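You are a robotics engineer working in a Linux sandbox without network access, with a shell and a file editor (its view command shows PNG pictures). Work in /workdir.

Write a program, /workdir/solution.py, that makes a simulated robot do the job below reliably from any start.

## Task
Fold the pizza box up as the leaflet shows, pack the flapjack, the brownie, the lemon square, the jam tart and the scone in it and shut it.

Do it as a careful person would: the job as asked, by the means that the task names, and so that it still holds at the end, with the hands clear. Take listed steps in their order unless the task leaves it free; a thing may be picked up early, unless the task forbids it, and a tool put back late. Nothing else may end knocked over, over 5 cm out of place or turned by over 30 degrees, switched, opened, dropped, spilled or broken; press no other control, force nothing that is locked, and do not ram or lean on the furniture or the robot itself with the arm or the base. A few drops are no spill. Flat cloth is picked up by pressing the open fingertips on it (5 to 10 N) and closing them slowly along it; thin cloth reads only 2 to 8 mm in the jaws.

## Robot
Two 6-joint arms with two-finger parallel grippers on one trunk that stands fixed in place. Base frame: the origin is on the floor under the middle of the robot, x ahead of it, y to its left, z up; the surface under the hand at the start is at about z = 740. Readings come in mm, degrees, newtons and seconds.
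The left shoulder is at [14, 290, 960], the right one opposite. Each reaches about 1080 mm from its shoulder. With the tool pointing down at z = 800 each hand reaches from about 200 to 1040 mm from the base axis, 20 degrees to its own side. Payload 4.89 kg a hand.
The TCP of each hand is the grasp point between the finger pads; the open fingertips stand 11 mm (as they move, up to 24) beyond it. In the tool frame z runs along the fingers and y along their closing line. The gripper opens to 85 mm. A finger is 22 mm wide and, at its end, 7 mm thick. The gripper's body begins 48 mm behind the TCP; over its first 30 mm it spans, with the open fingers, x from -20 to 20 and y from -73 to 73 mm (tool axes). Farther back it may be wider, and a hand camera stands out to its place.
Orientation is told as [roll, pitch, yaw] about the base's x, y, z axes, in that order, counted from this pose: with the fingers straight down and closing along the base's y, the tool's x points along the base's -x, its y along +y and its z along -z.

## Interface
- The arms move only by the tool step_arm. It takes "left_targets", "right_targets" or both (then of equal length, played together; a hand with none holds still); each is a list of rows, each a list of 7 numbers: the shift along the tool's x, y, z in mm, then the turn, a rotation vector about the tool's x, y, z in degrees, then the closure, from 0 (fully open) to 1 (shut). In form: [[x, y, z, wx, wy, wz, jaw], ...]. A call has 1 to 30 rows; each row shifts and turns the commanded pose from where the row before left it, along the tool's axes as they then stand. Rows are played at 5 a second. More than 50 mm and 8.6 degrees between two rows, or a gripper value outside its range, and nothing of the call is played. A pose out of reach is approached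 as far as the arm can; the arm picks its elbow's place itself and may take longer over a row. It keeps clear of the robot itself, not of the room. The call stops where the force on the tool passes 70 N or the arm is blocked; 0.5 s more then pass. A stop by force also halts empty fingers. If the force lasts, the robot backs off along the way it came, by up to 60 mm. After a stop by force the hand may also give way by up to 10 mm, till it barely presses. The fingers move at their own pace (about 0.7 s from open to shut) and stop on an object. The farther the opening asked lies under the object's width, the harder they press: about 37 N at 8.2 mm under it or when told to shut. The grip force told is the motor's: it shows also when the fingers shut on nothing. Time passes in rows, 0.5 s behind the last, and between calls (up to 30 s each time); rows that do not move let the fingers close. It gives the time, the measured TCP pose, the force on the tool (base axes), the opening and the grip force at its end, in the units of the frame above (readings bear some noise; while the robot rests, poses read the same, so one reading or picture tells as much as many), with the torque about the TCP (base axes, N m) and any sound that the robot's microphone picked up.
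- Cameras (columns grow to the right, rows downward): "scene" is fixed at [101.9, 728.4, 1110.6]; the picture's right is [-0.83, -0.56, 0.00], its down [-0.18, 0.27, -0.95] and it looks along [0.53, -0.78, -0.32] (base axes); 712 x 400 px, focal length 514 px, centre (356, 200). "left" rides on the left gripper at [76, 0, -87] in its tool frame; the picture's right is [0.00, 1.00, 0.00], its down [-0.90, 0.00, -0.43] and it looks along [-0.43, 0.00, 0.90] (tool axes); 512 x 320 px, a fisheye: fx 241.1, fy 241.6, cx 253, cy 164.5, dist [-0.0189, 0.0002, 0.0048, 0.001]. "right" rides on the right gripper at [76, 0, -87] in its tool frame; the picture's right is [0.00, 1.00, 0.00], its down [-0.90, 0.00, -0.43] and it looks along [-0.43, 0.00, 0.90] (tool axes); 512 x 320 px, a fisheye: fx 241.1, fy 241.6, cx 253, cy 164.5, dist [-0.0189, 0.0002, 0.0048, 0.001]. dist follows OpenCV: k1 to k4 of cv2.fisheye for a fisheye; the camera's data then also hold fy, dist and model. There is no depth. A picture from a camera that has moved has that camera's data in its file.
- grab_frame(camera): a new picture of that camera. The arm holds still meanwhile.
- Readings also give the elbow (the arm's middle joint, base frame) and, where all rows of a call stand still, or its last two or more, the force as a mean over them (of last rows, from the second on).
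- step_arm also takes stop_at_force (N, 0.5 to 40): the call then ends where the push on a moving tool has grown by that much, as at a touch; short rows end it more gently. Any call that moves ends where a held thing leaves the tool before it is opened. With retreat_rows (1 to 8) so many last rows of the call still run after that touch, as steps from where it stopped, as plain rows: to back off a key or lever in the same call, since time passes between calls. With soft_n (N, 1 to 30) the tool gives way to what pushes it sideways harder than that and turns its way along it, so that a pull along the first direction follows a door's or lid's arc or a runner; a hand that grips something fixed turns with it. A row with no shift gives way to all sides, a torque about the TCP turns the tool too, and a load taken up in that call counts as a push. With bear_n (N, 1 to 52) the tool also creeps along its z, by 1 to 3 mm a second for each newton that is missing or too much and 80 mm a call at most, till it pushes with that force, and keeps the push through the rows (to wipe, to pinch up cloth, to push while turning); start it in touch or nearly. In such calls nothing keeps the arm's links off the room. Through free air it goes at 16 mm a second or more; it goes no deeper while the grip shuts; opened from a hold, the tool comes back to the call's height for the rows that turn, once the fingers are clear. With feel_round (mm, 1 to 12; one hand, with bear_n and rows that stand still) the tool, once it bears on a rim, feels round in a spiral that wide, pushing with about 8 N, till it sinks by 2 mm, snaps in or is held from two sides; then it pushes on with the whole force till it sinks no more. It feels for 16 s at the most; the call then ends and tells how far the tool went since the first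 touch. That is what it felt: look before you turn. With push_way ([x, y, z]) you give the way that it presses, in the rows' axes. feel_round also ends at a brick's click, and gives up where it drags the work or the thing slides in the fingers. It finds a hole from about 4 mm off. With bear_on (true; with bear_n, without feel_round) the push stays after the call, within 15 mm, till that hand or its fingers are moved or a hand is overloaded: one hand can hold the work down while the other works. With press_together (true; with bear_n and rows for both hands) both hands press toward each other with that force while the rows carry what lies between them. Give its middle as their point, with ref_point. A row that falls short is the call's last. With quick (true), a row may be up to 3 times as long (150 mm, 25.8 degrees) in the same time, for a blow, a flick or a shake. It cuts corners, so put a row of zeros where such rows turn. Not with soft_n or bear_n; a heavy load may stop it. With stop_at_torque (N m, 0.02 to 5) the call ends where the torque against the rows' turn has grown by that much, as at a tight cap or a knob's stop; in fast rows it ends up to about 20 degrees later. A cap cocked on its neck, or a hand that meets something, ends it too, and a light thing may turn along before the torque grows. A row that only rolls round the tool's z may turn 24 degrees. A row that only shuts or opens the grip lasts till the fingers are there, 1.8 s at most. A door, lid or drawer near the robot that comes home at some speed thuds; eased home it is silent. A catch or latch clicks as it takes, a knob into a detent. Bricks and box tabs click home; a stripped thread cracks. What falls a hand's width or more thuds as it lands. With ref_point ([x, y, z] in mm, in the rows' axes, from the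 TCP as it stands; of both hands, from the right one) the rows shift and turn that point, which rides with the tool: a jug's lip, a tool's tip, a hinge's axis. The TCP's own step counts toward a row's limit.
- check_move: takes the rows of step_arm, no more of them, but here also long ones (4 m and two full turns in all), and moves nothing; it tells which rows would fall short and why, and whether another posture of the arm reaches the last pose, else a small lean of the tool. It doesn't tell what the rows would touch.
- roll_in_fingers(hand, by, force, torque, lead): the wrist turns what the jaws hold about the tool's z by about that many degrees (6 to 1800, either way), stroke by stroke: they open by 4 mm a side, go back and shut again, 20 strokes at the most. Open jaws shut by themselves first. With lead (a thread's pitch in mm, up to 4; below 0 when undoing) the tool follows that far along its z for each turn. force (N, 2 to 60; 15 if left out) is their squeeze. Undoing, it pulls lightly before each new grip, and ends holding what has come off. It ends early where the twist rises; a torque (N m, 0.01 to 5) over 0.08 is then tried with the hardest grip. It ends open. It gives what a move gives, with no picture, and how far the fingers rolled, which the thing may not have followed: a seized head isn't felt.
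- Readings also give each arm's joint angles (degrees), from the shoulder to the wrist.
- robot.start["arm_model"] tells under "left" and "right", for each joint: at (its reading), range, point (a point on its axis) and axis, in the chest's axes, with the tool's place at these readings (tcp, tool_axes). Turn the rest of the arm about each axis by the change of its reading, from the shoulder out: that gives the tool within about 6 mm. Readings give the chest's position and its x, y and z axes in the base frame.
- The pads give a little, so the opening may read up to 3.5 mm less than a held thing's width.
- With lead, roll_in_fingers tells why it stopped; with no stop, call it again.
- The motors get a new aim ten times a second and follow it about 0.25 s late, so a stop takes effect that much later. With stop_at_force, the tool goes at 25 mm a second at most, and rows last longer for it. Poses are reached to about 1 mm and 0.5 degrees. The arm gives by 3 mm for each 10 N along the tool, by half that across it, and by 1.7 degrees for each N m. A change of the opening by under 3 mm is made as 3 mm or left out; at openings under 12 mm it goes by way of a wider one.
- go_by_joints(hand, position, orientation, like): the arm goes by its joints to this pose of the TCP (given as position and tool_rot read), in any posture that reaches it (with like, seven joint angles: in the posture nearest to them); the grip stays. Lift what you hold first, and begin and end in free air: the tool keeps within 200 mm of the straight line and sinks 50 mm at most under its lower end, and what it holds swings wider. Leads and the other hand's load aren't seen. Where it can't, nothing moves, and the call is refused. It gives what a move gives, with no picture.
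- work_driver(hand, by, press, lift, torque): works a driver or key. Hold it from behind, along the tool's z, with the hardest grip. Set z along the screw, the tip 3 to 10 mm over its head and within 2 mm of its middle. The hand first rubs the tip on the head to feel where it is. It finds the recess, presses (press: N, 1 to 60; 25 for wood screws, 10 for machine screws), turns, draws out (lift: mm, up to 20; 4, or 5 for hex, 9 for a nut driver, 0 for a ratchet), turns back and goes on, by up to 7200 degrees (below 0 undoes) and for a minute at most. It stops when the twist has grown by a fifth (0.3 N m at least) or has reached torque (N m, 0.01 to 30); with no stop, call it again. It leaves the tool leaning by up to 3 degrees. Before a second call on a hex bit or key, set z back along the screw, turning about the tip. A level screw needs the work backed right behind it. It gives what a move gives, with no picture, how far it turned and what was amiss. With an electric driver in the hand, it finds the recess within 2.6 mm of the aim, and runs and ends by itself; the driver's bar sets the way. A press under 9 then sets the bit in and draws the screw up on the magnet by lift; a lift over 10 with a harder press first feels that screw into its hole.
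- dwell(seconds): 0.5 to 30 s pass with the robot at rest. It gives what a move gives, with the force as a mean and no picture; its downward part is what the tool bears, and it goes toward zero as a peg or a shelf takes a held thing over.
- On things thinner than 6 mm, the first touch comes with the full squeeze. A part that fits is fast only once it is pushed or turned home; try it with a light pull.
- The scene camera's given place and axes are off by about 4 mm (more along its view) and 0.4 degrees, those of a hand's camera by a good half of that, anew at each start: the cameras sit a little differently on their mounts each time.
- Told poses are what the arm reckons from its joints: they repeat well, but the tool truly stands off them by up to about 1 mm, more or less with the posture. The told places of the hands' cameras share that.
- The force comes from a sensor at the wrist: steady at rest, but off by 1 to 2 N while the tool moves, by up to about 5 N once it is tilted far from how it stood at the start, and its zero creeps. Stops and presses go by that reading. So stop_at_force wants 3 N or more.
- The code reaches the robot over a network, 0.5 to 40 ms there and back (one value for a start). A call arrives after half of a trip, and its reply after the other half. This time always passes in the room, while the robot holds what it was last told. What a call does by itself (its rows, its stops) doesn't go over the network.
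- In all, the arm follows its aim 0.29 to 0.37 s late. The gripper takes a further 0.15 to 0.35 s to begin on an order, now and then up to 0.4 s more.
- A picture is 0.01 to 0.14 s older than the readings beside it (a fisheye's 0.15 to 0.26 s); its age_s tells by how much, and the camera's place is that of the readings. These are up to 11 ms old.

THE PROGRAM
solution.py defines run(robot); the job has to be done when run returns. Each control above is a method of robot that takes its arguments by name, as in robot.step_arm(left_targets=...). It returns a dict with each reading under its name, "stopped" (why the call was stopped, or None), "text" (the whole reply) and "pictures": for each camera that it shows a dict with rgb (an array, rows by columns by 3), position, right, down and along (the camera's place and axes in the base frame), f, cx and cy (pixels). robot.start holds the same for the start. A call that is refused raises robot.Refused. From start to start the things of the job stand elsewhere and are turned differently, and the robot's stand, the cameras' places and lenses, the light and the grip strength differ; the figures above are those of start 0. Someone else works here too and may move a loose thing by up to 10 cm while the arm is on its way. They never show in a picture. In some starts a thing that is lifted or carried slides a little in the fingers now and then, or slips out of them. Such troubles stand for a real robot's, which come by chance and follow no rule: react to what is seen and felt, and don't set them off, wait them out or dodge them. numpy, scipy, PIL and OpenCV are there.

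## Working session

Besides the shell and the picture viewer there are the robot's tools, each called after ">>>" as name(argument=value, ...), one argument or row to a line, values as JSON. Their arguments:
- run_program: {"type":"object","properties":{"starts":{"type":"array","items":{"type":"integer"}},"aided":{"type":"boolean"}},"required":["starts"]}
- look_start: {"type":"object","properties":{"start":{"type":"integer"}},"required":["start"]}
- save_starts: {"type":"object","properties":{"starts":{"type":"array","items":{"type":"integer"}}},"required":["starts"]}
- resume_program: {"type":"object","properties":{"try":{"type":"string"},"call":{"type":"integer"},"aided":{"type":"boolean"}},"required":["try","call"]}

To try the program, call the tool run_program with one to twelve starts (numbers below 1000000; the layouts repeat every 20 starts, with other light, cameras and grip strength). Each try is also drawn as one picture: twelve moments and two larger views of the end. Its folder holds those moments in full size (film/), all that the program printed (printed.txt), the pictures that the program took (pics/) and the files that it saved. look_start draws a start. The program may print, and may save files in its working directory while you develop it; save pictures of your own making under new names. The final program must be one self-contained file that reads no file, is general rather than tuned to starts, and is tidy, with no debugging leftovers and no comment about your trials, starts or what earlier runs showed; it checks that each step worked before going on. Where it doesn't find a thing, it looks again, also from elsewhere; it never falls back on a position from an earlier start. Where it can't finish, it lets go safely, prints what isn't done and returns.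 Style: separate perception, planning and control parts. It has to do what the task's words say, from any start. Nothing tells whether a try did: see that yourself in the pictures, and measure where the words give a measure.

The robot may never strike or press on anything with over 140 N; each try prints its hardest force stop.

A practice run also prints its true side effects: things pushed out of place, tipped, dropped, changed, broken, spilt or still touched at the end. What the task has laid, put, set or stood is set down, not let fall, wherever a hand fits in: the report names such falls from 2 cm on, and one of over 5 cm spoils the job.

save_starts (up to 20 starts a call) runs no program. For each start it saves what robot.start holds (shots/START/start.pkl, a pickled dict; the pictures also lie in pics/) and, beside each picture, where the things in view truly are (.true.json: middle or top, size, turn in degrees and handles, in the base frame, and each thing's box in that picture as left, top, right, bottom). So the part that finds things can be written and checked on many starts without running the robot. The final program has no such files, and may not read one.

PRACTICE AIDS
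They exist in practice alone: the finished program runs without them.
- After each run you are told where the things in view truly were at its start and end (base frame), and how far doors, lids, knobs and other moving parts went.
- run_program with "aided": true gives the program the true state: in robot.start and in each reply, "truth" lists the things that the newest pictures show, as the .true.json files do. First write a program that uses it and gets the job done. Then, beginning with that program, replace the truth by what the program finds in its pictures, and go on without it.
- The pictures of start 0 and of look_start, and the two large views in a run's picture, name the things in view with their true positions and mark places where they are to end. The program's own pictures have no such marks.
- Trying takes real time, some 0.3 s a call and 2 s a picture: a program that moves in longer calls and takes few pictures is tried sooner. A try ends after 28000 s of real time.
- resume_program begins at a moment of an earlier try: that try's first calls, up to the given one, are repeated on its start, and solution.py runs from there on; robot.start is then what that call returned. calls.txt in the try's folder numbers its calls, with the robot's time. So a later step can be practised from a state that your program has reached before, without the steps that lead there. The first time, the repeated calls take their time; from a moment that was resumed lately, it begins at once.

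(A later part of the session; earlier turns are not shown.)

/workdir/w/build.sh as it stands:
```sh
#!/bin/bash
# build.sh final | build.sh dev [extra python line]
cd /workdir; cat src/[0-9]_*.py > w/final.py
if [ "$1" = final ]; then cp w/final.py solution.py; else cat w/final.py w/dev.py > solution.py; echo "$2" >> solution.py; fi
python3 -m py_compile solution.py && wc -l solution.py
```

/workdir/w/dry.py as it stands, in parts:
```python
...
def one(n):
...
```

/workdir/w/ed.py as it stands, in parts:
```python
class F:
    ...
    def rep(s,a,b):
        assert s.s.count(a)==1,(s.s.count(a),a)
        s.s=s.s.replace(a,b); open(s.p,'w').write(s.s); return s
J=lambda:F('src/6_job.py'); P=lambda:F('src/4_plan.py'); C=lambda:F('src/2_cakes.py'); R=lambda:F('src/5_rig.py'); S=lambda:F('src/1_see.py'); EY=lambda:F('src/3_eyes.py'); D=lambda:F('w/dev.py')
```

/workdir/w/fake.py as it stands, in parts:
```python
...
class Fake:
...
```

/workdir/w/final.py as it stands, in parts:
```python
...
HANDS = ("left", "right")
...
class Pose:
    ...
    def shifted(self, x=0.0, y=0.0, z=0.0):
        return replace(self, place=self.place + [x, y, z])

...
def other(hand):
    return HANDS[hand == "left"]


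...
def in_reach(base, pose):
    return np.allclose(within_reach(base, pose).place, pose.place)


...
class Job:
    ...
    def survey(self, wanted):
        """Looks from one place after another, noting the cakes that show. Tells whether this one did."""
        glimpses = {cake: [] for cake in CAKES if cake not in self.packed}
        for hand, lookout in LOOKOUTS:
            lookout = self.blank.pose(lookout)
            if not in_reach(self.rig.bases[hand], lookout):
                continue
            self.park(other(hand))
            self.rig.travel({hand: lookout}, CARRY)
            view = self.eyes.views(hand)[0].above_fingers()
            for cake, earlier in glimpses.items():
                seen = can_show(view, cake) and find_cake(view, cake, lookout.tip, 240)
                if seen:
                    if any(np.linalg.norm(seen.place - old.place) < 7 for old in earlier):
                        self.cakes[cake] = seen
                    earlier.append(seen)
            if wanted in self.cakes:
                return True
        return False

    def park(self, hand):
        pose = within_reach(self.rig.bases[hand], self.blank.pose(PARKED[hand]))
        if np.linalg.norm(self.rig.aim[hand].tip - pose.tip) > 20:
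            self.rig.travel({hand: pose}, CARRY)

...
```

```bash
cd /workdir/w; cat kin.py; cat > d2.py <<'E'
import dry, fake, sys
from dry import *
orig=Fake.note
def note(s,k,v,w=''):
    if 'pack the' in s.tag and (k=='leaflet' and v<12 or k=='elbow' and v<-8):
        print(k,round(v),w,*[(s.cmd[h][0]-s.box).round() for h in HANDS],file=sys.stderr)
    orig(s,k,v,w)
Fake.note=note
one(int(sys.argv[1]))
E
ALL=1 OMP_NUM_THREADS=1 python3 d2.py 12 2>&1 | head -30;  ALL=1 OMP_NUM_THREADS=1 python3 d2.py 16 2>&1 | head -30
```

```text
"""offline arm model: FK/IK + capsules (dev only)"""
import numpy as np, pickle
from scipy.spatial.transform import Rotation as Rot
def rodr(a,t):
    K=np.array([[0,-a[2],a[1]],[a[2],0,-a[0]],[-a[1],a[0],0]]); return np.eye(3)+np.sin(t)*K+(1-np.cos(t))*K@K
class Arm:
    def __init__(s,m,chest):
        idx=[0,1,3,4,5,6]
        s.q0=np.array(m['at'])[idx]; s.rng=np.array(m['range'])[idx]
        s.P=np.array(m['point'])[idx]+chest; s.A=np.array(m['axis'])[idx]; s.A/=np.linalg.norm(s.A,axis=1)[:,None]
        s.t=np.array(m['tcp'])+chest; s.R=Rot.from_matrix(np.array(m['tool_axes']).T).as_matrix(); s.q=s.q0.copy()
    def fk(s,q):
        R=np.eye(3); t=np.zeros(3); P=[];A=[]
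        for i in range(6):
            p=R@s.P[i]+t; a=R@s.A[i]; P.append(p);A.append(a)
            M=rodr(a,np.radians(q[i]-s.q0[i])); R=M@R; t=M@(t-p)+p
        return R@s.t+t,R@s.R,np.array(P),np.array(A)
    def ik(s,p,R,q=None):
        q=(s.q if q is None else q).copy()
        for it in range(40):
            t,Rc,P,A=s.fk(q)
            e=np.r_[p-t,200*Rot.from_matrix(R@Rc.T).as_rotvec()]
            if np.linalg.norm(e)<.2: break
            J=np.vstack([np.cross(A,t-P).T,200*A.T])
            d=np.degrees(J.T@np.linalg.solve(J@J.T+25*np.eye(6),e)); d*=min(1,12/np.abs(d).max())
            q=np.clip(q+d,s.rng[:,0],s.rng[:,1])
        return q,np.linalg.norm(e)
    def caps(s,q,gap):
        t,R,P,A=s.fk(q); x,y,z=R.T
        u=lambda v:v/np.linalg.norm(v)
        lat=u(P[1]-P[0]); a=u(P[4]-P[3]); W=t-242*z; b=u(W-P[4])
        L=24.3-(57.15-np.sqrt(57.15**2-(gap/2-6.7)**2))
        C={'base':(P[0]-[0,0,170],P[0]+[0,0,20],65),'sh':(P[1]-100*lat,P[1]+20*lat,60),'upper':(P[1],P[2]+131*lat,50),'elbow':(P[2]+20*lat,P[2]+140*lat,55),'fore':(P[2],P[3],38),
           'w1':(P[3]-20*a,P[3]+120*a,40),'w2':(P[4]-10*b,P[4]+110*b,40),'w3':(W-20*z,W+60*z,40),'body':(W+60*z,t-95*z,39),'cam':(t+76*x-100*z,t+40*x-110*z,26)}
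        k=50+23*gap/85
        C['palm']=(t-62*z-(k-18)*y,t-62*z+(k-18)*y,21)
        for sg in (-1,1):
            C['link%d'%sg]=(t-55*z+sg*(k-18)*y,t+(L-50)*z+sg*(gap/2+10)*y,19)
            C['pad%d'%sg]=(t+(L-50)*z+sg*(gap/2+5)*y,t+(L-10)*z+sg*(gap/2+4)*y,10)
        return C,W
def segd(a,b,c,d):
    u=b-a;v=d-c;w=a-c;A=u@u;B=u@v;C=v@v;D=u@w;E=v@w;den=A*C-B*B
    s=np.clip((B*E-C*D)/den,0,1) if den>1e-6 else 0.
    t=np.clip((B*s+E)/C,0,1); s=np.clip((B*t-D)/A,0,1)
    return np.linalg.norm(w+s*u-t*v)
def clear(CA,CB):
    best=(1e9,'')
    for n,(a,b,r) in CA.items():
        for m,(c,d,r2) in CB.items():
            if np.linalg.norm(a+b-c-d)/2-(np.linalg.norm(a-b)+np.linalg.norm(c-d))/2-r-r2>best[0]: continue
            v=segd(a,b,c,d)-r-r2
            if v<best[0]: best=(v,n+'/'+m)
    return best
def leaflet(C,box,foot=188,lean=20):
    best=(1e9,''); up=np.array([np.sin(np.radians(lean)),0,np.cos(np.radians(lean))]); o=np.array([box[0]+foot,box[1],740.])
    for n,(a,b,r) in C.items():
        Q=a+np.linspace(0,1,6)[:,None]*(b-a)-o
        S=np.clip(Q@up,0,285)[:,None]*up+np.clip(Q[:,1],-370,140)[:,None]*np.array([0,1,0])
        v=np.linalg.norm(Q-S,axis=1).min()-r
        if v<best[0]: best=(v,n)
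    return best
leaflet 8 palm [ 21. 292. 240.] [ 221. -438.   84.]
leaflet 3 palm [ 21. 292. 240.] [ 221. -438.   53.]
leaflet 3 palm [ 21. 292. 240.] [ 221. -438.   53.]
leaflet 3 palm [ 21. 292. 240.] [ 221. -438.   51.]
leaflet 3 palm [ 21. 292. 240.] [ 221. -438.   49.]
leaflet 2 palm [ 21. 292. 240.] [ 221. -438.   47.]
leaflet 2 palm [ 21. 292. 240.] [ 221. -438.   45.]
leaflet 2 palm [ 21. 292. 240.] [ 221. -438.   43.]
leaflet 2 palm [ 21. 292. 240.] [ 221. -438.   41.]
leaflet 2 palm [ 21. 292. 240.] [ 221. -438.   39.]
leaflet 2 palm [ 21. 292. 240.] [ 221. -438.   37.]
leaflet 2 palm [ 21. 292. 240.] [ 221. -438.   35.]
leaflet 2 palm [ 21. 292. 240.] [ 221. -438.   33.]
leaflet 2 palm [ 21. 292. 240.] [ 221. -438.   31.]
leaflet 2 palm [ 21. 292. 240.] [ 221. -438.   29.]
leaflet 4 palm [ 21. 292. 240.] [ 221. -438.   29.]
leaflet 4 palm [ 21. 292. 240.] [ 221. -438.   29.]
leaflet 6 palm [ 21. 292. 240.] [ 221. -438.   29.]
leaflet 6 palm [ 21. 292. 240.] [ 221. -438.   33.]
leaflet 6 palm [ 21. 292. 240.] [ 221. -438.   36.]
leaflet 6 palm [ 21. 292. 240.] [ 221. -438.   40.]
leaflet 6 palm [ 21. 292. 240.] [ 221. -438.   43.]
leaflet 8 palm [ 21. 292. 240.] [ 221. -438.   64.]
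12 519 r-2/-89/0 r7 r4/1/0 r18 r10/1/0 r15 r1/1/0 r20 r7/1/0 rinf Could not pack the flapjack at this go: the flapjack is not to be seen.

elbow -15 right [ 21. 292. 240.] [ 311. -623.  275.]
elbow -15 right [ 21. 292. 240.] [ 311. -623.  275.]
16 520 r88/91/0 r7 r4/1/0 r16 r10/1/0 r17 r1/1/0 r12 r7/1/0 rinf Could not pack the flapjack at this go: the flapjack is not to be seen.
```

```bash
cd /workdir/w; python3 - <<'E'
from ed import *
J().rep("""            if not in_reach(self.rig.bases[hand], lookout):
                continue
            self.park(other(hand))
            self.rig.travel""","""            if not in_reach(self.rig.bases[hand], lookout.shifted(x=15)):
                continue
            self.park(other(hand))
            self.rig.travel""")
E
cat ed.py | head -20; ./build.sh dev
```

```text
class F:
    def __init__(s,p): s.p='/workdir/'+p; s.s=open(s.p).read()
    def rep(s,a,b):
        assert s.s.count(a)==1,(s.s.count(a),a)
        s.s=s.s.replace(a,b); open(s.p,'w').write(s.s); return s
J=lambda:F('src/6_job.py'); P=lambda:F('src/4_plan.py'); C=lambda:F('src/2_cakes.py'); R=lambda:F('src/5_rig.py'); S=lambda:F('src/1_see.py'); EY=lambda:F('src/3_eyes.py'); D=lambda:F('w/dev.py')
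1670 solution.py
```

>>> run_program(
  starts=[103,110,112,116,102,105],
  aided=true,
)

```text
start 103: the program ran to its end; ended at 618 s after 462 calls; force stops 0; side effects: none; picture: runs/070_start103/film.png
truly, at the start (base frame, mm): pizza box middle [445.0, 300.0, 741.0], turned 180.0 degrees; flapjack middle [529.0, -133.0, 753.0], turned -15.0 degrees; pizza box inside top [445.0, 298.0, 743.0], turned 180.0 degrees; brownie middle [576.0, -186.0, 754.0], turned -9.0 degrees; lemon square middle [520.0, -228.0, 754.0], turned -3.0 degrees; jam tart middle [567.0, -281.0, 753.0], turned 3.0 degrees; scone middle [510.0, -324.0, 754.0], turned 9.0 degrees; box leaflet middle [732.0, 226.0, 873.0], turned -88.0 degrees; cake tray middle [545.0, -231.0, 746.0], turned 175.0 degrees; pizza box left side middle [556.0, 300.0, 741.0], turned to 0.0 degrees (shut 90.0, open 0.0); pizza box left back ear middle [555.0, 184.0, 741.0], turned to 0.0 degrees (shut 90.0, open 0.0); pizza box left front ear middle [556.0, 417.0, 741.0], turned to -0.0 degrees (shut 90.0, open 0.0); pizza box left lid wing middle [546.0, 70.0, 741.0], turned to 0.0 degrees (shut 90.0, open 0.0); pizza box back wall middle [445.0, 184.0, 741.0], turned to -0.0 degrees (shut 90.0, open 0.0); pizza box front wall middle [445.0, 415.0, 741.0], turned to -0.0 degrees (shut 90.0, open 0.0); pizza box wall top middle [445.0, 443.0, 741.0], turned to -0.0 degrees (shut 90.0, open 0.0)
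truly, at the end (base frame, mm): pizza box inside top [458.0, 213.0, 743.0], turned -179.0 degrees; pizza box wall top middle [457.0, 303.0, 790.0], turned to 85.8 degrees (shut 90.0, open 0.0); pizza box front wall middle [457.0, 306.0, 766.0], turned to 89.4 degrees (shut 90.0, open 0.0); pizza box inner wall middle [457.0, 299.0, 766.0], turned to 93.3 degrees (shut 90.0, open 0.0); pizza box lid flap middle [457.0, 294.0, 768.0], turned to 97.9 degrees (shut 90.0, open 0.0); pizza box lid middle [458.0, 210.0, 788.0], turned to 89.9 degrees (shut 90.0, open 0.0); pizza box back wall middle [460.0, 123.0, 766.0], turned to 90.7 degrees (shut 90.0, open 0.0); pizza box left side middle [545.0, 216.0, 766.0], turned to 89.2 degrees (shut 90.0, open 0.0); pizza box right side middle [372.0, 213.0, 766.0], turned to 89.3 degrees (shut 90.0, open 0.0); cake tray middle [545.0, -231.0, 746.0], turned 175.0 degrees; box leaflet middle [732.0, 226.0, 873.0], turned -88.0 degrees
truly, parts that move: pizza box left side turns from 90 (shut) to 0 (open) degrees: 0 at the start, 0 to 144.4 on the way, 89.2 at the end; pizza box left back ear turns from 90 (shut) to 0 (open) degrees: 0 at the start, -23.1 to 162.5 on the way, 95.7 at the end; pizza box left front ear turns from 90 (shut) to 0 (open) degrees: -0 at the start, -23.1 to 157.4 on the way, 89.6 at the end; pizza box left lid wing turns from 90 (shut) to 0 (open) degrees: 0 at the start, 0 to 102.4 on the way, 87.7 at the end; pizza box back wall turns from 90 (shut) to 0 (open) degrees: -0 at the start, -0.2 to 90.8 on the way, 90.7 at the end; pizza box front wall turns from 90 (shut) to 0 (open) degrees: -0 at the start, -0 to 90.6 on the way, 89.4 at the end; pizza box wall top turns from 90 (shut) to 0 (open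) degrees: -0 at the start, -0.7 to 87.7 on the way, 85.8 at the end; pizza box lid turns from 90 (shut) to 0 (open) degrees: 0 at the start, 0 to 89.9 on the way, 89.9 at the end
== find the blank [0,== fold the far side up [19,  L 39 e[0.7 5.6 0.4] 
  L 46  FS 85/86 
== fold the near side up [46,  L 73  NS 84/86 
== turn the far front ear in [73,  L 93  FS 78/78 FFE 84/84 
== turn the near front ear in [93,  L 105  NS 80/79 NFE 78/85 
== crease the inner wall [105,  L 124  IW 87/86 NFE 78/85 
== lift the front wall [124,  L 135  FW 23/21 IW 83/85 NFE 78/85 
== roll the front wall over and latch it [135,   NOTE 142 row 7 (left hand): left; 
   NOTE 154 heard: click, click
   press 36N True
== turn the far back ear in [157,  L 178  FS 86/89 FBE 94/96 
== turn the near back ear in [178,  L 191  NS 87/89 NBE 90/98 
== crease the near wing [191,  L 217  NBE 90/98 NWg 43/45 
== crease the far wing [217,  L 243  FWg 47/48 NBE 90/98 
== crease the flap [243,  L 270  F 101/102 NBE 90/98 
== raise the back wall and the lid [270,  L 285  BW 3/-0 L 14/16 NBE 90/98 
  L 295  BW 41/-0 L 30/28 FWg 38/37 NBE 90/98 NWg 40/37 
== push the box to where both hands can work on it [295,== pack the flapjack [307,  C 311 brown r240 [-19.2   2.9] 0.61
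  C 311 jam t r240 [-10.2   2.7] 0.65
  C 314 brown r240 [-16.2   2.5] 0.62
  C 314 jam t r240 [-10.8   2.3] 0.66
 0.69    NOTE 332 row 9 (right hand): left; 
== pack the brownie [336, 0.72 == pack the lemon square [357, 0.64 == pack the jam tart [378, 0.70 == pack the scone [399, 0.66    NOTE 417 row 9 (right hand): left; 
== see that all cakes lie in the box [421,== tuck the wings in [429,  L 433  BW 35/40 L 30/25 FWg 38/37 NBE 90/97 NWg 40/37 
  L 439 e[-1.4  4.1  0.3] BW 37/40 L 26/25 FWg 38/37 NBE 90/97 NWg 41/37 
  L 446  BW 71/39 L 50/45 NBE 90/97 
  L 454  BW 90/91 L 70/69 NBE 84/97 
== press the lid shut [454,  L 462  BW 89/91 L 90/90 FWg 88/88 NBE 83/97 NWg 88/88 
The box is folded, packed and shut.
END 462 618s X=458 Y=214 Y=1 FW=89 WT=86 IW=93 BW=91 L=90 F=98 FS=89 FFE=90 FBE=96 FWg=88 NS=89 NFE=90 NBE=97 NWg=88
  cakes [-0. -3. 12.] [49. 32. 13.] [-48.  32.  13.] [ 50. -32.  12.] [-48. -32.  13.]
  pose err mean [-0.7  2.   0. ] sd [0.7 1.  0.2]

start 110: the program ran to its end; ended at 643 s after 473 calls; force stops 0; side effects: none; picture: runs/070_start110/film.png
truly, at the start (base frame, mm): pizza box middle [445.0, 200.0, 741.0], turned -180.0 degrees; flapjack middle [331.0, -245.0, 753.0], turned -17.0 degrees; pizza box inside top [445.0, 198.0, 743.0], turned -180.0 degrees; brownie middle [376.0, -300.0, 754.0], turned -11.0 degrees; lemon square middle [318.0, -340.0, 754.0], turned -5.0 degrees; jam tart middle [364.0, -395.0, 753.0], turned 1.0 degrees; scone middle [306.0, -436.0, 754.0], turned 7.0 degrees; box leaflet middle [736.0, 46.0, 873.0], turned -93.0 degrees; pizza box left back ear middle [555.0, 85.0, 741.0], turned to 0.0 degrees (shut 90.0, open 0.0); pizza box left lid wing middle [546.0, -30.0, 741.0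], turned to 0.0 degrees (shut 90.0, open 0.0); pizza box back wall middle [445.0, 84.0, 741.0], turned to -0.0 degrees (shut 90.0, open 0.0); pizza box lid middle [445.0, -26.0, 741.0], turned to 0.0 degrees (shut 90.0, open 0.0); pizza box left side middle [556.0, 200.0, 741.0], turned to 0.0 degrees (shut 90.0, open 0.0); pizza box lid flap middle [445.0, -132.0, 741.0], turned to 0.0 degrees (shut 90.0, open 0.0); pizza box right lid wing middle [344.0, -30.0, 741.0], turned to 0.0 degrees (shut 90.0, open 0.0); pizza box right back ear middle [335.0, 85.0, 741.0], turned to 0.0 degrees (shut 90.0, open 0.0)
truly, at the end (base frame, mm): pizza box inside top [452.0, 205.0, 743.0], turned 180.0 degrees; pizza box wall top middle [452.0, 295.0, 790.0], turned to 86.1 degrees (shut 90.0, open 0.0); pizza box front wall middle [452.0, 298.0, 766.0], turned to 89.4 degrees (shut 90.0, open 0.0); pizza box inner wall middle [452.0, 291.0, 766.0], turned to 93.0 degrees (shut 90.0, open 0.0); pizza box lid flap middle [452.0, 284.0, 767.0], turned to 101.5 degrees (shut 90.0, open 0.0); pizza box lid middle [452.0, 202.0, 788.0], turned to 90.4 degrees (shut 90.0, open 0.0); pizza box back wall middle [452.0, 115.0, 766.0], turned to 90.7 degrees (shut 90.0, open 0.0); pizza box left lid wing middle [535.0, 205.0, 769.0], turned to 87.7 degrees (shut 90.0, open 0.0); pizza box left side middle [539.0, 207.0, 766.0], turned to 89.3 degrees (shut 90.0, open 0.0); pizza box right lid wing middle [370.0, 205.0, 769.0], turned to 87.7 degrees (shut 90.0, open 0.0); pizza box right side middle [366.0, 207.0, 766.0], turned to 89.4 degrees (shut 90.0, open 0.0); box leaflet middle [736.0, 46.0, 873.0], turned -93.0 degrees; cake tray middle [344.0, -344.0, 746.0], turned 173.0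 degrees
truly, parts that move: pizza box left back ear turns from 90 (shut) to 0 (open) degrees: 0 at the start, -25 to 159.2 on the way, 94.1 at the end; pizza box left lid wing turns from 90 (shut) to 0 (open) degrees: 0 at the start, 0 to 104.2 on the way, 87.7 at the end; pizza box back wall turns from 90 (shut) to 0 (open) degrees: -0 at the start, -0.2 to 90.7 on the way, 90.7 at the end; pizza box lid turns from 90 (shut) to 0 (open) degrees: 0 at the start, 0 to 90.4 on the way, 90.4 at the end; pizza box left side turns from 90 (shut) to 0 (open) degrees: 0 at the start, 0 to 145.1 on the way, 89.3 at the end; pizza box lid flap turns from 90 (shut) to 0 (open) degrees: 0 at the start, 0 to 172 on the way, 101.5 at the end; pizza box right lid wing turns from 90 (shut) to 0 (open) degrees: 0 at the start, 0 to 98.2 on the way, 87.7 at the end; pizza box right back ear turns from 90 (shut) to 0 (open) degrees: 0 at the start, -25.5 to 166 on the way, 98.6 at the end
== find the blank [0,== fold the far side up [19,  L 46  FS 85/86 
== fold the near side up [46,  L 73  NS 85/86 
== turn the far front ear in [73,  L 93  FS 80/79 FFE 84/82 
== turn the near front ear in [93,  L 105  NS 77/78 NFE 89/83 
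== crease the inner wall [105,  L 124  IW 87/86 
== lift the front wall [124,  L 135  FW 20/21 IW 86/85 
== roll the front wall over and latch it [135,   NOTE 153 heard: click, click
   press 39N True
== turn the far back ear in [156,  L 177  FS 87/89 FBE 93/94 
== turn the near back ear in [177,  L 190  NS 88/89 NBE 90/99 
== crease the near wing [190,  L 216  NBE 90/99 NWg 45/46 
== crease the far wing [216,  L 242  FWg 50/47 NBE 90/99 
== crease the flap [242,  L 269  F 101/102 NBE 90/99 
== raise the back wall and the lid [269,  L 284  BW 8/-0 L 7/10 NBE 90/99 
  L 293  BW 40/-0 L 32/28 FWg 39/37 NBE 90/99 NWg 42/37 
== push the box to where both hands can work on it [293,== pack the flapjack [293, 0.63 == pack the brownie [321, 0.73 == pack the lemon square [342,== pack the jam tart [386, 0.69    NOTE 397 row 1 (right hand): left; 
== pack the scone [408, 0.62    NOTE 419 row 1 (right hand): left; 
== see that all cakes lie in the box [432,== tuck the wings in [440,  L 444  BW 42/45 L 30/28 FWg 38/37 NBE 89/99 NWg 39/37 
  L 450  BW 41/45 L 31/28 FWg 37/37 NBE 90/99 NWg 40/37 
  L 457  BW 68/43 L 54/47 NBE 90/99 
  L 465  BW 89/91 L 71/70 NBE 83/99 
== press the lid shut [465,  L 473  BW 89/91 L 89/90 FWg 87/88 NBE 83/99 NWg 88/88 
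The box is folded, packed and shut.
END 473 643s X=452 Y=207 Y=0 FW=89 WT=86 IW=93 BW=91 L=90 F=102 FS=89 FFE=90 FBE=94 FWg=88 NS=89 NFE=90 NBE=99 NWg=88
  cakes [ 1. -3. 12.] [48. 30. 13.] [-50.  31.  13.] [ 49. -33.  12.] [-47. -34.  13.]
  pose err mean [-1.   1.9  0. ] sd [0.6 0.9 0.2]

start 112: the program ran to its end; ended at 620 s after 464 calls; force stops 0; side effects: none; picture: runs/070_start112/film.png
truly, at the start (base frame, mm): pizza box middle [445.0, 250.0, 741.0], turned 180.0 degrees; flapjack middle [666.0, -188.0, 753.0], turned -92.0 degrees; pizza box inside top [445.0, 248.0, 743.0], turned 180.0 degrees; brownie middle [626.0, -246.0, 754.0], turned -86.0 degrees; lemon square middle [571.0, -201.0, 754.0], turned -80.0 degrees; jam tart middle [531.0, -259.0, 753.0], turned -74.0 degrees; scone middle [476.0, -214.0, 754.0], turned -68.0 degrees; cake tray middle [575.0, -227.0, 746.0], turned 98.0 degrees; box leaflet middle [744.0, 99.0, 873.0], turned -92.0 degrees; pizza box left side middle [556.0, 250.0, 741.0], turned to 0.0 degrees (shut 90.0, open 0.0); pizza box left back ear middle [555.0, 134.0, 741.0], turned to 0.0 degrees (shut 90.0, open 0.0); pizza box left front ear middle [556.0, 367.0, 741.0], turned to -0.0 degrees (shut 90.0, open 0.0); pizza box back wall middle [445.0, 134.0, 741.0], turned to -0.0 degrees (shut 90.0, open 0.0); pizza box left lid wing middle [546.0, 20.0, 741.0], turned to 0.0 degrees (shut 90.0, open 0.0); pizza box lid flap middle [445.0, -83.0, 741.0], turned to 0.0 degrees (shut 90.0, open 0.0); pizza box front wall middle [445.0, 365.0, 741.0], turned to -0.0 degrees (shut 90.0, open 0.0)
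truly, at the end (base frame, mm): pizza box inside top [456.0, 251.0, 743.0], turned -178.0 degrees; pizza box wall top middle [453.0, 341.0, 789.0], turned to 90.8 degrees (shut 90.0, open 0.0); pizza box front wall middle [453.0, 345.0, 766.0], turned to 89.4 degrees (shut 90.0, open 0.0); pizza box inner wall middle [453.0, 338.0, 766.0], turned to 88.3 degrees (shut 90.0, open 0.0); pizza box lid flap middle [453.0, 331.0, 767.0], turned to 101.1 degrees (shut 90.0, open 0.0); pizza box lid middle [456.0, 249.0, 788.0], turned to 90.3 degrees (shut 90.0, open 0.0); pizza box back wall middle [459.0, 162.0, 766.0], turned to 90.7 degrees (shut 90.0, open 0.0); pizza box left lid wing middle [539.0, 254.0, 769.0], turned to 87.7 degrees (shut 90.0, open 0.0); pizza box left side middle [543.0, 256.0, 766.0], turned to 89.3 degrees (shut 90.0, open 0.0); pizza box right lid wing middle [373.0, 248.0, 769.0], turned to 87.7 degrees (shut 90.0, open 0.0); pizza box right side middle [369.0, 250.0, 766.0], turned to 89.5 degrees (shut 90.0, open 0.0); box leaflet middle [744.0, 99.0, 873.0], turned -92.0 degrees; cake tray middle [575.0, -227.0, 746.0], turned 98.0 degrees
truly, parts that move: pizza box left side turns from 90 (shut) to 0 (open) degrees: 0 at the start, 0 to 143.6 on the way, 89.3 at the end; pizza box left back ear turns from 90 (shut) to 0 (open) degrees: 0 at the start, -20.9 to 162.6 on the way, 96.5 at the end; pizza box left front ear turns from 90 (shut) to 0 (open) degrees: -0 at the start, -21 to 158 on the way, 89.6 at the end; pizza box back wall turns from 90 (shut) to 0 (open) degrees: -0 at the start, -1.7 to 90.8 on the way, 90.7 at the end; pizza box left lid wing turns from 90 (shut) to 0 (open) degrees: 0 at the start, 0 to 102.1 on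 the way, 87.7 at the end; pizza box lid flap turns from 90 (shut) to 0 (open) degrees: 0 at the start, 0 to 172 on the way, 101.1 at the end; pizza box front wall turns from 90 (shut) to 0 (open) degrees: -0 at the start, -0 to 90.6 on the way, 89.4 at the end; pizza box lid turns from 90 (shut) to 0 (open) degrees: 0 at the start, -0.8 to 90.3 on the way, 90.3 at the end
== find the blank [0,== fold the far side up [19,  L 46  FS 84/86 
== fold the near side up [46,  L 73  NS 87/87 
== turn the far front ear in [73,  L 93  FS 77/78 FFE 85/84 
== turn the near front ear in [93,  L 105  NS 78/80 NFE 85/83 
== crease the inner wall [105,  L 124  IW 87/86 
== lift the front wall [124,  L 135  FW 19/21 IW 88/86 
== roll the front wall over and latch it [135,   NOTE 155 heard: click, click
   press 46N True
== turn the far back ear in [158,  L 179  FS 86/89 FBE 95/97 
== turn the near back ear in [179,  L 192  NS 88/89 NBE 90/95 
== crease the near wing [192,  L 218  NWg 47/46 
== crease the far wing [218,  L 244  FWg 47/45 
== crease the flap [244,  L 271  F 100/102 
== raise the back wall and the lid [271,  L 286  BW 4/-0 L 13/14 
  L 296  BW 41/46 L 30/28 FWg 38/36 NWg 41/36 
== push the box to where both hands can work on it [296,== pack the flapjack [296,  C 300 lemon r240 [-8.8 -0.7] 0.62
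 0.69 == pack the brownie [330, 0.78    NOTE 341 row 1 (right hand): left; 
== pack the lemon square [352, 0.63 == pack the jam tart [373, 0.72 == pack the scone [394, 0.67 == see that all cakes lie in the box [415,== tuck the wings in [423,  L 427  BW 41/45 L 29/28 FWg 38/36 NWg 40/36 
  L 433  BW 43/45 L 29/28 FWg 36/36 NWg 39/36 
  L 440  BW 70/44 L 52/47 
  L 448  BW 89/91 L 71/70 NBE 83/95 
== press the lid shut [448,  L 456  BW 89/91 L 86/90 FWg 88/88 NBE 83/95 NWg 74/88 
Could not press the lid shut at this go.
  L 464  BW 89/91 L 88/90 FWg 88/88 NBE 83/95 NWg 86/88 
The box is folded, packed and shut.
END 464 620s X=456 Y=253 Y=2 FW=89 WT=91 IW=88 BW=91 L=90 F=101 FS=89 FFE=90 FBE=96 FWg=88 NS=90 NFE=90 NBE=95 NWg=88
  cakes [ 0.  0. 12.] [45. 30. 13.] [-47.  32.  13.] [ 49. -33.  12.] [-48. -34.  13.]
  pose err mean [-0.2  1.5  0.3] sd [0.4 0.7 0.3]

start 116: the program ran to its end; ended at 836 s after 636 calls; force stops 0; side effects: none; picture: runs/070_start116/film.png
truly, at the start (base frame, mm): pizza box middle [545.0, 250.0, 741.0], turned 180.0 degrees; flapjack middle [420.0, -201.0, 753.0], turned -2.0 degrees; pizza box inside top [545.0, 248.0, 743.0], turned 180.0 degrees; brownie middle [479.0, -241.0, 754.0], turned 4.0 degrees; lemon square middle [434.0, -296.0, 754.0], turned 10.0 degrees; jam tart middle [493.0, -336.0, 753.0], turned 16.0 degrees; scone middle [448.0, -391.0, 754.0], turned 22.0 degrees; pizza box back wall middle [545.0, 134.0, 741.0], turned to -0.0 degrees (shut 90.0, open 0.0); pizza box left back ear middle [655.0, 134.0, 741.0], turned to 0.0 degrees (shut 90.0, open 0.0); pizza box lid middle [545.0, 23.0, 741.0], turned to 0.0 degrees (shut 90.0, open 0.0); pizza box left lid wing middle [646.0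, 20.0, 741.0], turned to 0.0 degrees (shut 90.0, open 0.0); pizza box left side middle [656.0, 250.0, 741.0], turned to 0.0 degrees (shut 90.0, open 0.0); box leaflet middle [838.0, 108.0, 873.0], turned -91.0 degrees; pizza box right back ear middle [435.0, 134.0, 741.0], turned to 0.0 degrees (shut 90.0, open 0.0); cake tray middle [460.0, -293.0, 746.0], turned -172.0 degrees; pizza box right lid wing middle [444.0, 20.0, 741.0], turned to 0.0 degrees (shut 90.0, open 0.0)
truly, at the end (base frame, mm): pizza box inside top [561.0, 203.0, 743.0], turned -177.0 degrees; pizza box wall top middle [556.0, 293.0, 790.0], turned to 85.3 degrees (shut 90.0, open 0.0); pizza box front wall middle [556.0, 296.0, 766.0], turned to 89.4 degrees (shut 90.0, open 0.0); pizza box inner wall middle [556.0, 289.0, 766.0], turned to 93.8 degrees (shut 90.0, open 0.0); pizza box lid flap middle [557.0, 283.0, 767.0], turned to 98.1 degrees (shut 90.0, open 0.0); pizza box lid middle [561.0, 200.0, 788.0], turned to 90.3 degrees (shut 90.0, open 0.0); pizza box back wall middle [565.0, 113.0, 766.0], turned to 90.7 degrees (shut 90.0, open 0.0); pizza box left lid wing middle [643.0, 207.0, 769.0], turned to 87.7 degrees (shut 90.0, open 0.0); pizza box left side middle [647.0, 209.0, 766.0], turned to 89.3 degrees (shut 90.0, open 0.0); pizza box right lid wing middle [478.0, 199.0, 769.0], turned to 87.7 degrees (shut 90.0, open 0.0); pizza box right side middle [474.0, 200.0, 766.0], turned to 89.3 degrees (shut 90.0, open 0.0); box leaflet middle [838.0, 108.0, 873.0], turned -91.0 degrees; cake tray middle [460.0, -292.0, 746.0], turned -172.0 degrees
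truly, parts that move: pizza box back wall turns from 90 (shut) to 0 (open) degrees: -0 at the start, -1.4 to 90.8 on the way, 90.7 at the end; pizza box left back ear turns from 90 (shut) to 0 (open) degrees: 0 at the start, -19.4 to 164.9 on the way, 97 at the end; pizza box lid turns from 90 (shut) to 0 (open) degrees: 0 at the start, 0 to 90.3 on the way, 90.3 at the end; pizza box left lid wing turns from 90 (shut) to 0 (open) degrees: 0 at the start, 0 to 100.2 on the way, 87.7 at the end; pizza box left side turns from 90 (shut) to 0 (open) degrees: 0 at the start, 0 to 143 on the way, 89.3 at the end; pizza box right back ear turns from 90 (shut) to 0 (open) degrees: 0 at the start, -27.9 to 161.6 on the way, 95.5 at the end; pizza box right lid wing turns from 90 (shut) to 0 (open) degrees: 0 at the start, 0 to 103.2 on the way, 87.7 at the end; pizza box front wall turns from 90 (shut) to 0 (open) degrees: -0 at the start, -0 to 90.7 on the way, 89.4 at the end
fold the far side up [19,  L 46  FS 84/85 
== fold the near side up [46,  L 73  NS 85/87 
== turn the far front ear in [73,  L 93  FS 77/77 FFE 84/85 
== turn the near front ear in [93,  L 105  NS 79/80 NFE 85/84 
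== crease the inner wall [105,  L 124  IW 87/86 
== lift the front wall [124,  L 135 e[1.  9.4 0.1] FW 24/21 IW 93/85 
== roll the front wall over and latch it [135,   NOTE 150 row 10 (left hand): left; 
   NOTE 164 heard: click, click
   press 43N True
== turn the far back ear in [167,  L 188  FS 86/89 FBE 95/98 
== turn the near back ear in [188,  L 201  NS 88/89 NBE 90/96 
== crease the near wing [201,  L 227  NWg 46/47 
== crease the far wing [227,  L 253  FWg 46/45 NS 79/89 
== crease the flap [253,  L 280  F 102/102 
== raise the back wall and the lid [280,   NOTE 290 right hand out of reach, approached as far as the arm can: row 18 (row 18: joint 3 at its end (1 is at the shoulder); sh
Could not raise the back wall and the lid at this go: a pose is out of reach.
 short  L 309  BW 6/-0 L 12/16 
  L 319  BW 42/-0 L 30/28 FWg 38/37 NWg 41/37 
== push the box to where both hands can work on it [319,== pack the flapjack [331,ALARM 0.32   C 349 flapj r20 None
   NOTE 362 row 12 (right hand): the force on the tool changed by as much as was asked; the commanded pose now lies on th
Could not pack the flapjack at this go: the fingers met something beside the flapjack.
 0.72 == pack the brownie [391,  C 395 brown r20 [3.7 2.6] 0.73
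 0.73 == pack the lemon square [412,  C 444 lemon r240 [239.2 413.8] 0.59
  C 451 lemon r240 [229.  557.8] 0.50
  C 454 lemon r240 [239.5 556.2] 0.53
Could not pack the lemon square at this go: the lemon square is not to be seen.
  C 484 lemon r20 None
  C 506 lemon r20 None
  C 533 lemon r20 [3.6 1. ] 0.65
 0.60    NOTE 540 row 1 (right hand): left; 
== pack the jam tart [553, 0.71 == pack the scone [574, 0.60 == see that all cakes lie in the box [595,== tuck the wings in [603,  L 607  BW 35/40 L 29/25 FWg 37/37 NWg 41/37 
  L 613 e[ 0.9  4.5 -0. ] BW 38/40 L 25/25 FWg 35/37 NWg 43/37 
  L 620  BW 70/39 L 52/47 NS 79/89 
  L 628  BW 90/91 L 71/71 NBE 84/95 
== press the lid shut [628,  L 636  BW 89/91 L 90/90 FWg 88/88 NBE 84/96 NWg 80/88 
The box is folded, packed and shut.
END 636 836s X=561 Y=204 Y=3 FW=89 WT=85 IW=94 BW=91 L=90 F=98 FS=89 FFE=90 FBE=97 FWg=88 NS=89 NFE=90 NBE=96 NWg=88
  cakes [ 1. -3. 12.] [43. 33. 13.] [-49.  32.  13.] [ 46. -32.  12.] [-46. -32.  13.]
  pose err mean [1.  2.8 0.1] sd [0.6 1.2 0.2]

start 102: the program ran to its end; ended at 67 s after 78 calls; force stops 0; side effects: none; picture: runs/070_start102/film.png
truly, at the start (base frame, mm): pizza box middle [495.0, 300.0, 741.0], turned -180.0 degrees; flapjack middle [538.0, -203.0, 753.0], turned -120.0 degrees; pizza box inside top [495.0, 298.0, 743.0], turned -180.0 degrees; brownie middle [475.0, -235.0, 754.0], turned -114.0 degrees; lemon square middle [448.0, -169.0, 754.0], turned -108.0 degrees; jam tart middle [385.0, -201.0, 753.0], turned -102.0 degrees; scone middle [358.0, -136.0, 754.0], turned -96.0 degrees; pizza box left side middle [606.0, 300.0, 741.0], turned to 0.0 degrees (shut 90.0, open 0.0); box leaflet middle [804.0, 209.0, 873.0], turned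 -98.0 degrees; pizza box left front ear middle [605.0, 417.0, 741.0], turned to -0.0 degrees (shut 90.0, open 0.0); pizza box left back ear middle [605.0, 185.0, 741.0], turned to 0.0 degrees (shut 90.0, open 0.0); pizza box front wall middle [495.0, 416.0, 741.0], turned to -0.0 degrees (shut 90.0, open 0.0); pizza box wall top middle [495.0, 443.0, 741.0], turned to -0.0 degrees (shut 90.0, open 0.0); pizza box back wall middle [495.0, 184.0, 741.0], turned to -0.0 degrees (shut 90.0, open 0.0); pizza box inner wall middle [495.0, 470.0, 741.0], turned to 0.0 degrees (shut 90.0, open 0.0); pizza box left lid wing middle [596.0, 70.0, 741.0], turned to 0.0 degrees (shut 90.0, open 0.0)
truly, at the end (base frame, mm): pizza box middle [495.0, 300.0, 741.0], turned -180.0 degrees; flapjack middle [538.0, -203.0, 753.0], turned -120.0 degrees; pizza box inside top [495.0, 298.0, 743.0], turned -180.0 degrees; brownie middle [475.0, -235.0, 754.0], turned -114.0 degrees; lemon square middle [448.0, -169.0, 754.0], turned -108.0 degrees; jam tart middle [385.0, -201.0, 753.0], turned -102.0 degrees; scone middle [358.0, -136.0, 754.0], turned -96.0 degrees; pizza box lid flap middle [495.0, -32.0, 741.0], turned to 0.0 degrees (shut 90.0, open 0.0); pizza box front wall middle [495.0, 416.0, 741.0], turned to -0.0 degrees (shut 90.0, open 0.0); pizza box wall top middle [495.0, 443.0, 741.0], turned to -0.0 degrees (shut 90.0, open 0.0); pizza box inner wall middle [495.0, 470.0, 741.0], turned to 0.0 degrees (shut 90.0, open 0.0); pizza box left front ear middle [605.0, 417.0, 741.0], turned to -0.0 degrees (shut 90.0, open 0.0); pizza box lid middle [495.0, 74.0, 741.0], turned to 0.0 degrees (shut 90.0, open 0.0); pizza box left lid wing middle [596.0, 70.0, 741.0],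 turned to 0.0 degrees (shut 90.0, open 0.0); pizza box left side middle [606.0, 300.0, 741.0], turned to 0.0 degrees (shut 90.0, open 0.0); pizza box right front ear middle [384.0, 417.0, 741.0], turned to -0.0 degrees (shut 90.0, open 0.0)
truly, parts that move: pizza box left side turns from 90 (shut) to 0 (open) degrees: 0 at the start, 0 to 0 on the way, 0 at the end; pizza box left front ear turns from 90 (shut) to 0 (open) degrees: -0 at the start, -0 to -0 on the way, -0 at the end; pizza box left back ear turns from 90 (shut) to 0 (open) degrees: 0 at the start, 0 to 0 on the way, 0 at the end; pizza box front wall turns from 90 (shut) to 0 (open) degrees: -0 at the start, -0 to -0 on the way, -0 at the end; pizza box wall top turns from 90 (shut) to 0 (open) degrees: -0 at the start, -0 to -0 on the way, -0 at the end; pizza box back wall turns from 90 (shut) to 0 (open) degrees: -0 at the start, -0 to -0 on the way, -0 at the end; pizza box inner wall turns from 90 (shut) to 0 (open) degrees: 0 at the start, 0 to 0 on the way, 0 at the end; pizza box left lid wing turns from 90 (shut) to 0 (open) degrees: 0 at the start, 0 to 0 on the way, 0 at the end
== find the blank [0,Could not find the blank at this go.
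Could not find the blank at this go.
Could not find the blank at this go.
Could not find the blank at this go.
Not done: find the blank; fold the far side up; fold the near side up; turn the far front ear in; turn the near front ear in; crease the inner wall; lift the front wall; roll the front wall over and latch it; turn the far back ear in; turn the near back ear in; crease the near wing; crease the far wing; crease the flap; raise the back wall and the lid; push the box to where both hands can work on it; pack the flapjack; pack the brownie; pack the lemon square; pack the jam tart; pack the scone; see that all cakes lie in the box; tuck the wings in; press the lid shut
END 78 67s X=495 Y=300 Y=0 FW=-0 WT=-0 IW=0 BW=-0 L=0 F=0 FS=0 FFE=-0 FBE=0 FWg=0 NS=0 NFE=-0 NBE=0 NWg=0
  cakes [  43. -503.   13.] [ -20. -535.   14.] [ -47. -469.   14.] [-110. -501.   13.] [-137. -436.   14.]

start 105: the program ran to its end; ended at 581 s after 386 calls; force stops 0; side effects: none; picture: runs/070_start105/film.png
truly, at the start (base frame, mm): pizza box middle [495.0, 300.0, 741.0], turned -180.0 degrees; flapjack middle [472.0, -313.0, 753.0], turned 134.0 degrees; pizza box inside top [495.0, 298.0, 743.0], turned -180.0 degrees; brownie middle [458.0, -244.0, 754.0], turned 140.0 degrees; lemon square middle [528.0, -235.0, 754.0], turned 146.0 degrees; jam tart middle [514.0, -166.0, 753.0], turned 152.0 degrees; scone middle [584.0, -157.0, 754.0], turned 158.0 degrees; box leaflet middle [807.0, 194.0, 873.0], turned -97.0 degrees; pizza box left side middle [606.0, 300.0, 741.0], turned to 0.0 degrees (shut 90.0, open 0.0); pizza box left back ear middle [605.0, 185.0, 741.0], turned to 0.0 degrees (shut 90.0, open 0.0); pizza box back wall middle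 [495.0, 184.0, 741.0], turned to -0.0 degrees (shut 90.0, open 0.0); pizza box left front ear middle [605.0, 417.0, 741.0], turned to -0.0 degrees (shut 90.0, open 0.0); cake tray middle [507.0, -220.0, 746.0], turned -36.0 degrees; pizza box left lid wing middle [596.0, 70.0, 741.0], turned to 0.0 degrees (shut 90.0, open 0.0); pizza box front wall middle [495.0, 416.0, 741.0], turned to -0.0 degrees (shut 90.0, open 0.0); pizza box lid middle [495.0, 74.0, 741.0], turned to 0.0 degrees (shut 90.0, open 0.0)
truly, at the end (base frame, mm): pizza box middle [506.0, 303.0, 742.0], turned -178.0 degrees; flapjack middle [473.0, -300.0, 753.0], turned 134.0 degrees; pizza box inside top [506.0, 301.0, 743.0], turned -178.0 degrees; brownie middle [460.0, -230.0, 754.0], turned 140.0 degrees; lemon square middle [530.0, -222.0, 754.0], turned 146.0 degrees; jam tart middle [516.0, -153.0, 753.0], turned 152.0 degrees; scone middle [586.0, -144.0, 754.0], turned 158.0 degrees; pizza box lid middle [516.0, 77.0, 741.0], turned to 0.0 degrees (shut 90.0, open 0.0); pizza box right lid wing middle [421.0, 70.0, 755.0], turned to 44.4 degrees (shut 90.0, open 0.0); pizza box left lid wing middle [611.0, 78.0, 755.0], turned to 45.8 degrees (shut 90.0, open 0.0); pizza box back wall middle [511.0, 187.0, 742.0], turned to -0.0 degrees (shut 90.0, open 0.0); pizza box lid flap middle [521.0, -29.0, 742.0], turned to 0.3 degrees (shut 90.0, open 0.0); pizza box left back ear middle [570.0, 220.0, 766.0], turned to 96.7 degrees (shut 90.0, open 0.0); pizza box right back ear middle [450.0, 215.0, 766.0], turned to 96.0 degrees (shut 90.0, open 0.0); pizza box left side middle [593.0, 307.0, 766.0], turned to 88.7 degrees (shut 90.0, open 0.0); pizza box right side middle [419.0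, 299.0, 766.0], turned to 88.7 degrees (shut 90.0, open 0.0)
truly, parts that move: pizza box left side turns from 90 (shut) to 0 (open) degrees: 0 at the start, 0 to 144.4 on the way, 88.7 at the end; pizza box left back ear turns from 90 (shut) to 0 (open) degrees: 0 at the start, -23.3 to 163 on the way, 96.7 at the end; pizza box back wall turns from 90 (shut) to 0 (open) degrees: -0 at the start, -0.5 to 0.2 on the way, -0 at the end; pizza box left front ear turns from 90 (shut) to 0 (open) degrees: -0 at the start, -23.3 to 157.9 on the way, 89.6 at the end; pizza box left lid wing turns from 90 (shut) to 0 (open) degrees: 0 at the start, 0 to 91.9 on the way, 45.8 at the end; pizza box front wall turns from 90 (shut) to 0 (open) degrees: -0 at the start, -0 to 90.6 on the way, 89.5 at the end; pizza box lid turns from 90 (shut) to 0 (open) degrees: 0 at the start, -0.2 to 0.1 on the way, 0 at the end; pizza box wall top turns from 90 (shut) to 0 (open) degrees: -0 at the start, -0.5 to 80.5 on the way, 78.8 at the end
== find the blank [0,== fold the far side up [19,  L 46  FS 84/86 
== fold the near side up [46,  L 73  NS 84/86 
== turn the far front ear in [73,  L 93  FS 79/81 FFE 84/84 
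== turn the near front ear in [93,  L 105  NS 80/80 NFE 85/84 
== crease the inner wall [105,  L 124  IW 87/86 
== lift the front wall [124,  L 135  FW 19/21 IW 86/85 
== roll the front wall over and latch it [135,   NOTE 142 row 10 (left hand): left; 
   NOTE 155 heard: click, click
   press 44N True
== turn the far back ear in [158,  L 179  FS 85/89 FBE 96/97 
== turn the near back ear in [179,  L 192  NS 88/89 NBE 90/96 
== crease the near wing [192,  L 218  NS 82/89 NWg 43/44 
== crease the far wing [218,  L 244  FWg 48/46 NS 81/89 
== crease the flap [244,  L 271  F 1/0 
  L 285  F 1/0 
Could not crease the flap at this go.
  L 304  F 1/0 
  L 318  F 1/0 
Could not crease the flap at this go.
  L 337  F 1/0 
  L 351  F 1/0 
Could not crease the flap at this go.
  L 370  F 1/0 
  L 384  F 1/0 
Could not crease the flap at this go.
Not done: crease the flap; raise the back wall and the lid; push the box to where both hands can work on it; pack the flapjack; pack the brownie; pack the lemon square; pack the jam tart; pack the scone; see that all cakes lie in the box; tuck the wings in; press the lid shut
END 386 580s X=506 Y=303 Y=2 FW=90 WT=79 IW=100 BW=-0 L=0 F=0 FS=89 FFE=90 FBE=97 FWg=46 NS=89 NFE=90 NBE=96 NWg=44
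  cakes [ -54. -601.   13.] [ -65. -531.   14.] [   6. -526.   14.] [  -6. -456.   13.] [  64. -450.   14.]
  pose err mean [-0.4  0.4  0.4] sd [0.5 0.5 0.4]
```

```bash
cd /workdir
ls runs/070_start105 runs/070_start105/film; ls runs/070_start105/pics | sed -n '1,400p' | tr '\n' ' ' | cut -c1-1500; cat w/rv.py; cat w/cv.py
```

```text
runs/070_start105:
calls.txt
film
film.png
pics
printed.txt
rec.pkl
solution.py

runs/070_start105/film:
00_0s.png
01_48s.png
02_124s.png
03_176s.png
04_255s.png
05_302s.png
06_343s.png
07_402s.png
08_470s.png
09_518s.png
10_547s.png
11_581s.png
000_left.json 000_left.png 000_right.json 000_right.png 000_scene.json 000_scene.png 002_scene.json 002_scene.png 003_left.json 003_left.png 004_right.json 004_right.png 007_scene.json 007_scene.png 008_left.json 008_left.png 009_right.json 009_right.png 012_scene.json 012_scene.png 013_left.json 013_left.png 014_right.json 014_right.png 018_scene.json 018_scene.png 019_left.json 019_left.png 020_right.json 020_right.png 025_scene.json 025_scene.png 026_left.json 026_left.png 027_right.json 027_right.png 033_scene.json 033_scene.png 034_left.json 034_left.png 035_right.json 035_right.png 041_scene.json 041_scene.png 042_left.json 042_left.png 043_right.json 043_right.png 050_scene.json 050_scene.png 051_left.json 051_left.png 052_right.json 052_right.png 057_scene.json 057_scene.png 058_left.json 058_left.png 059_right.json 059_right.png 065_scene.json 065_scene.png 066_left.json 066_left.png 067_right.json 067_right.png 073_scene.json 073_scene.png 074_left.json 074_left.png 075_right.json 075_right.png 082_scene.json 082_scene.png 083_left.json 083_left.png 084_right.json 084_right.png 089_scene.json 089_scene.png 090_left.json 090_left.png 091_right.json 091_right.png 097_scene.json 097_scene.png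 098_left.json 098_left.png 099_right.json 099_right.png 105_scene.json 105_scene.png 106_left.json 106_left.png 107_right.json 107_right.png 110_scene.json 110_scene.png 111_left.json 111_left.png 112_right.json 112_right.png 118_scene.json 118_scene.png 119_left.json 119_left.png
"""rv.py RUN n [n..]: draw truth (green) / estimate (red) model over the pictures of looks"""
import sys,pickle,glob,numpy as np,cv2
exec(open('/workdir/w/final.py').read())
def load(run): return pickle.load(open(glob.glob('/workdir/runs/%s*'%run)[0]+'/rec.pkl','rb'))
def views(r):
    out=[]
    for k,p in r['pics'].items():
        c=Camera(); c.__dict__.update(r['cams'][k] if 'cams' in r else r['cam'])
        out.append(View(k,{**p,'rgb':cv2.imdecode(p['rgb'],1)},c))
    return out
def redo(r):
    e=Eyes(None); vs=views(r); e.views=lambda *a:vs; p=r['pre']; e.box=Box(p['box']); e.assumed=dict(p['assumed']); e.slack=dict(p['slack'])
    return e.look(p['expected']),vs
def over(v,boxes):
    im=np.clip(v.rgb,0,255).astype(np.uint8)[...,::-1].copy()
    for b,c in boxes:
        for f in faces_of(b): cv2.polylines(im,[np.round(np.clip(v.project(f),-3000,3000)*16).astype(np.int32)],True,c,1,cv2.LINE_AA,4)
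    return cv2.resize(im,(round(im.shape[1]*320/im.shape[0]),320))
if __name__=='__main__':
    rec=load(sys.argv[1]); rows=[]
    for n in map(int,sys.argv[2:]):
        r=[r for r in rec if r['n']==n and r['kind']=='look'][0]; b,vs=redo(r)
        print(n,{k:round(b[k],1) for k in r['pre']['expected'] or {}})
        rows.append(np.hstack([over(v,[(b,(0,0,255))]) for v in vs]))
    cv2.imwrite('t.png',np.vstack(rows))
from pc import *
run=sys.argv[1]; lo,hi=int(sys.argv[2]),int(sys.argv[3]); ims=[]
for r in cakerecs(run):
    if lo<=r['n']<=hi:
        s=find_cake(r['view'],r['cake'],*r['args'][1:]); t=r['truth']
        print(r['n'],r['name'],r['args'][0],'r',r['args'][2],np.round(r['args'][1][:2]),'truth',t and np.round(t['centre'],1),t and t.get('yaw'),'seen',s and (np.round(s.place[:2],1),round(s.score,2)))
        if not ims or ims[-1][0]!=r['n']:
            im=r['view'].rgb[...,::-1].astype(np.uint8).copy(); cv2.putText(im,str(r['n']),(5,20),0,.7,(0,255,255),2); ims.append((r['n'],im))
ims=[i for _,i in ims][:9]; ims+=[0*ims[0]]*(-len(ims)%3)
cv2.imwrite('t.png',np.vstack([np.hstack(ims[i:i+3]) for i in range(0,len(ims),3)]))
```

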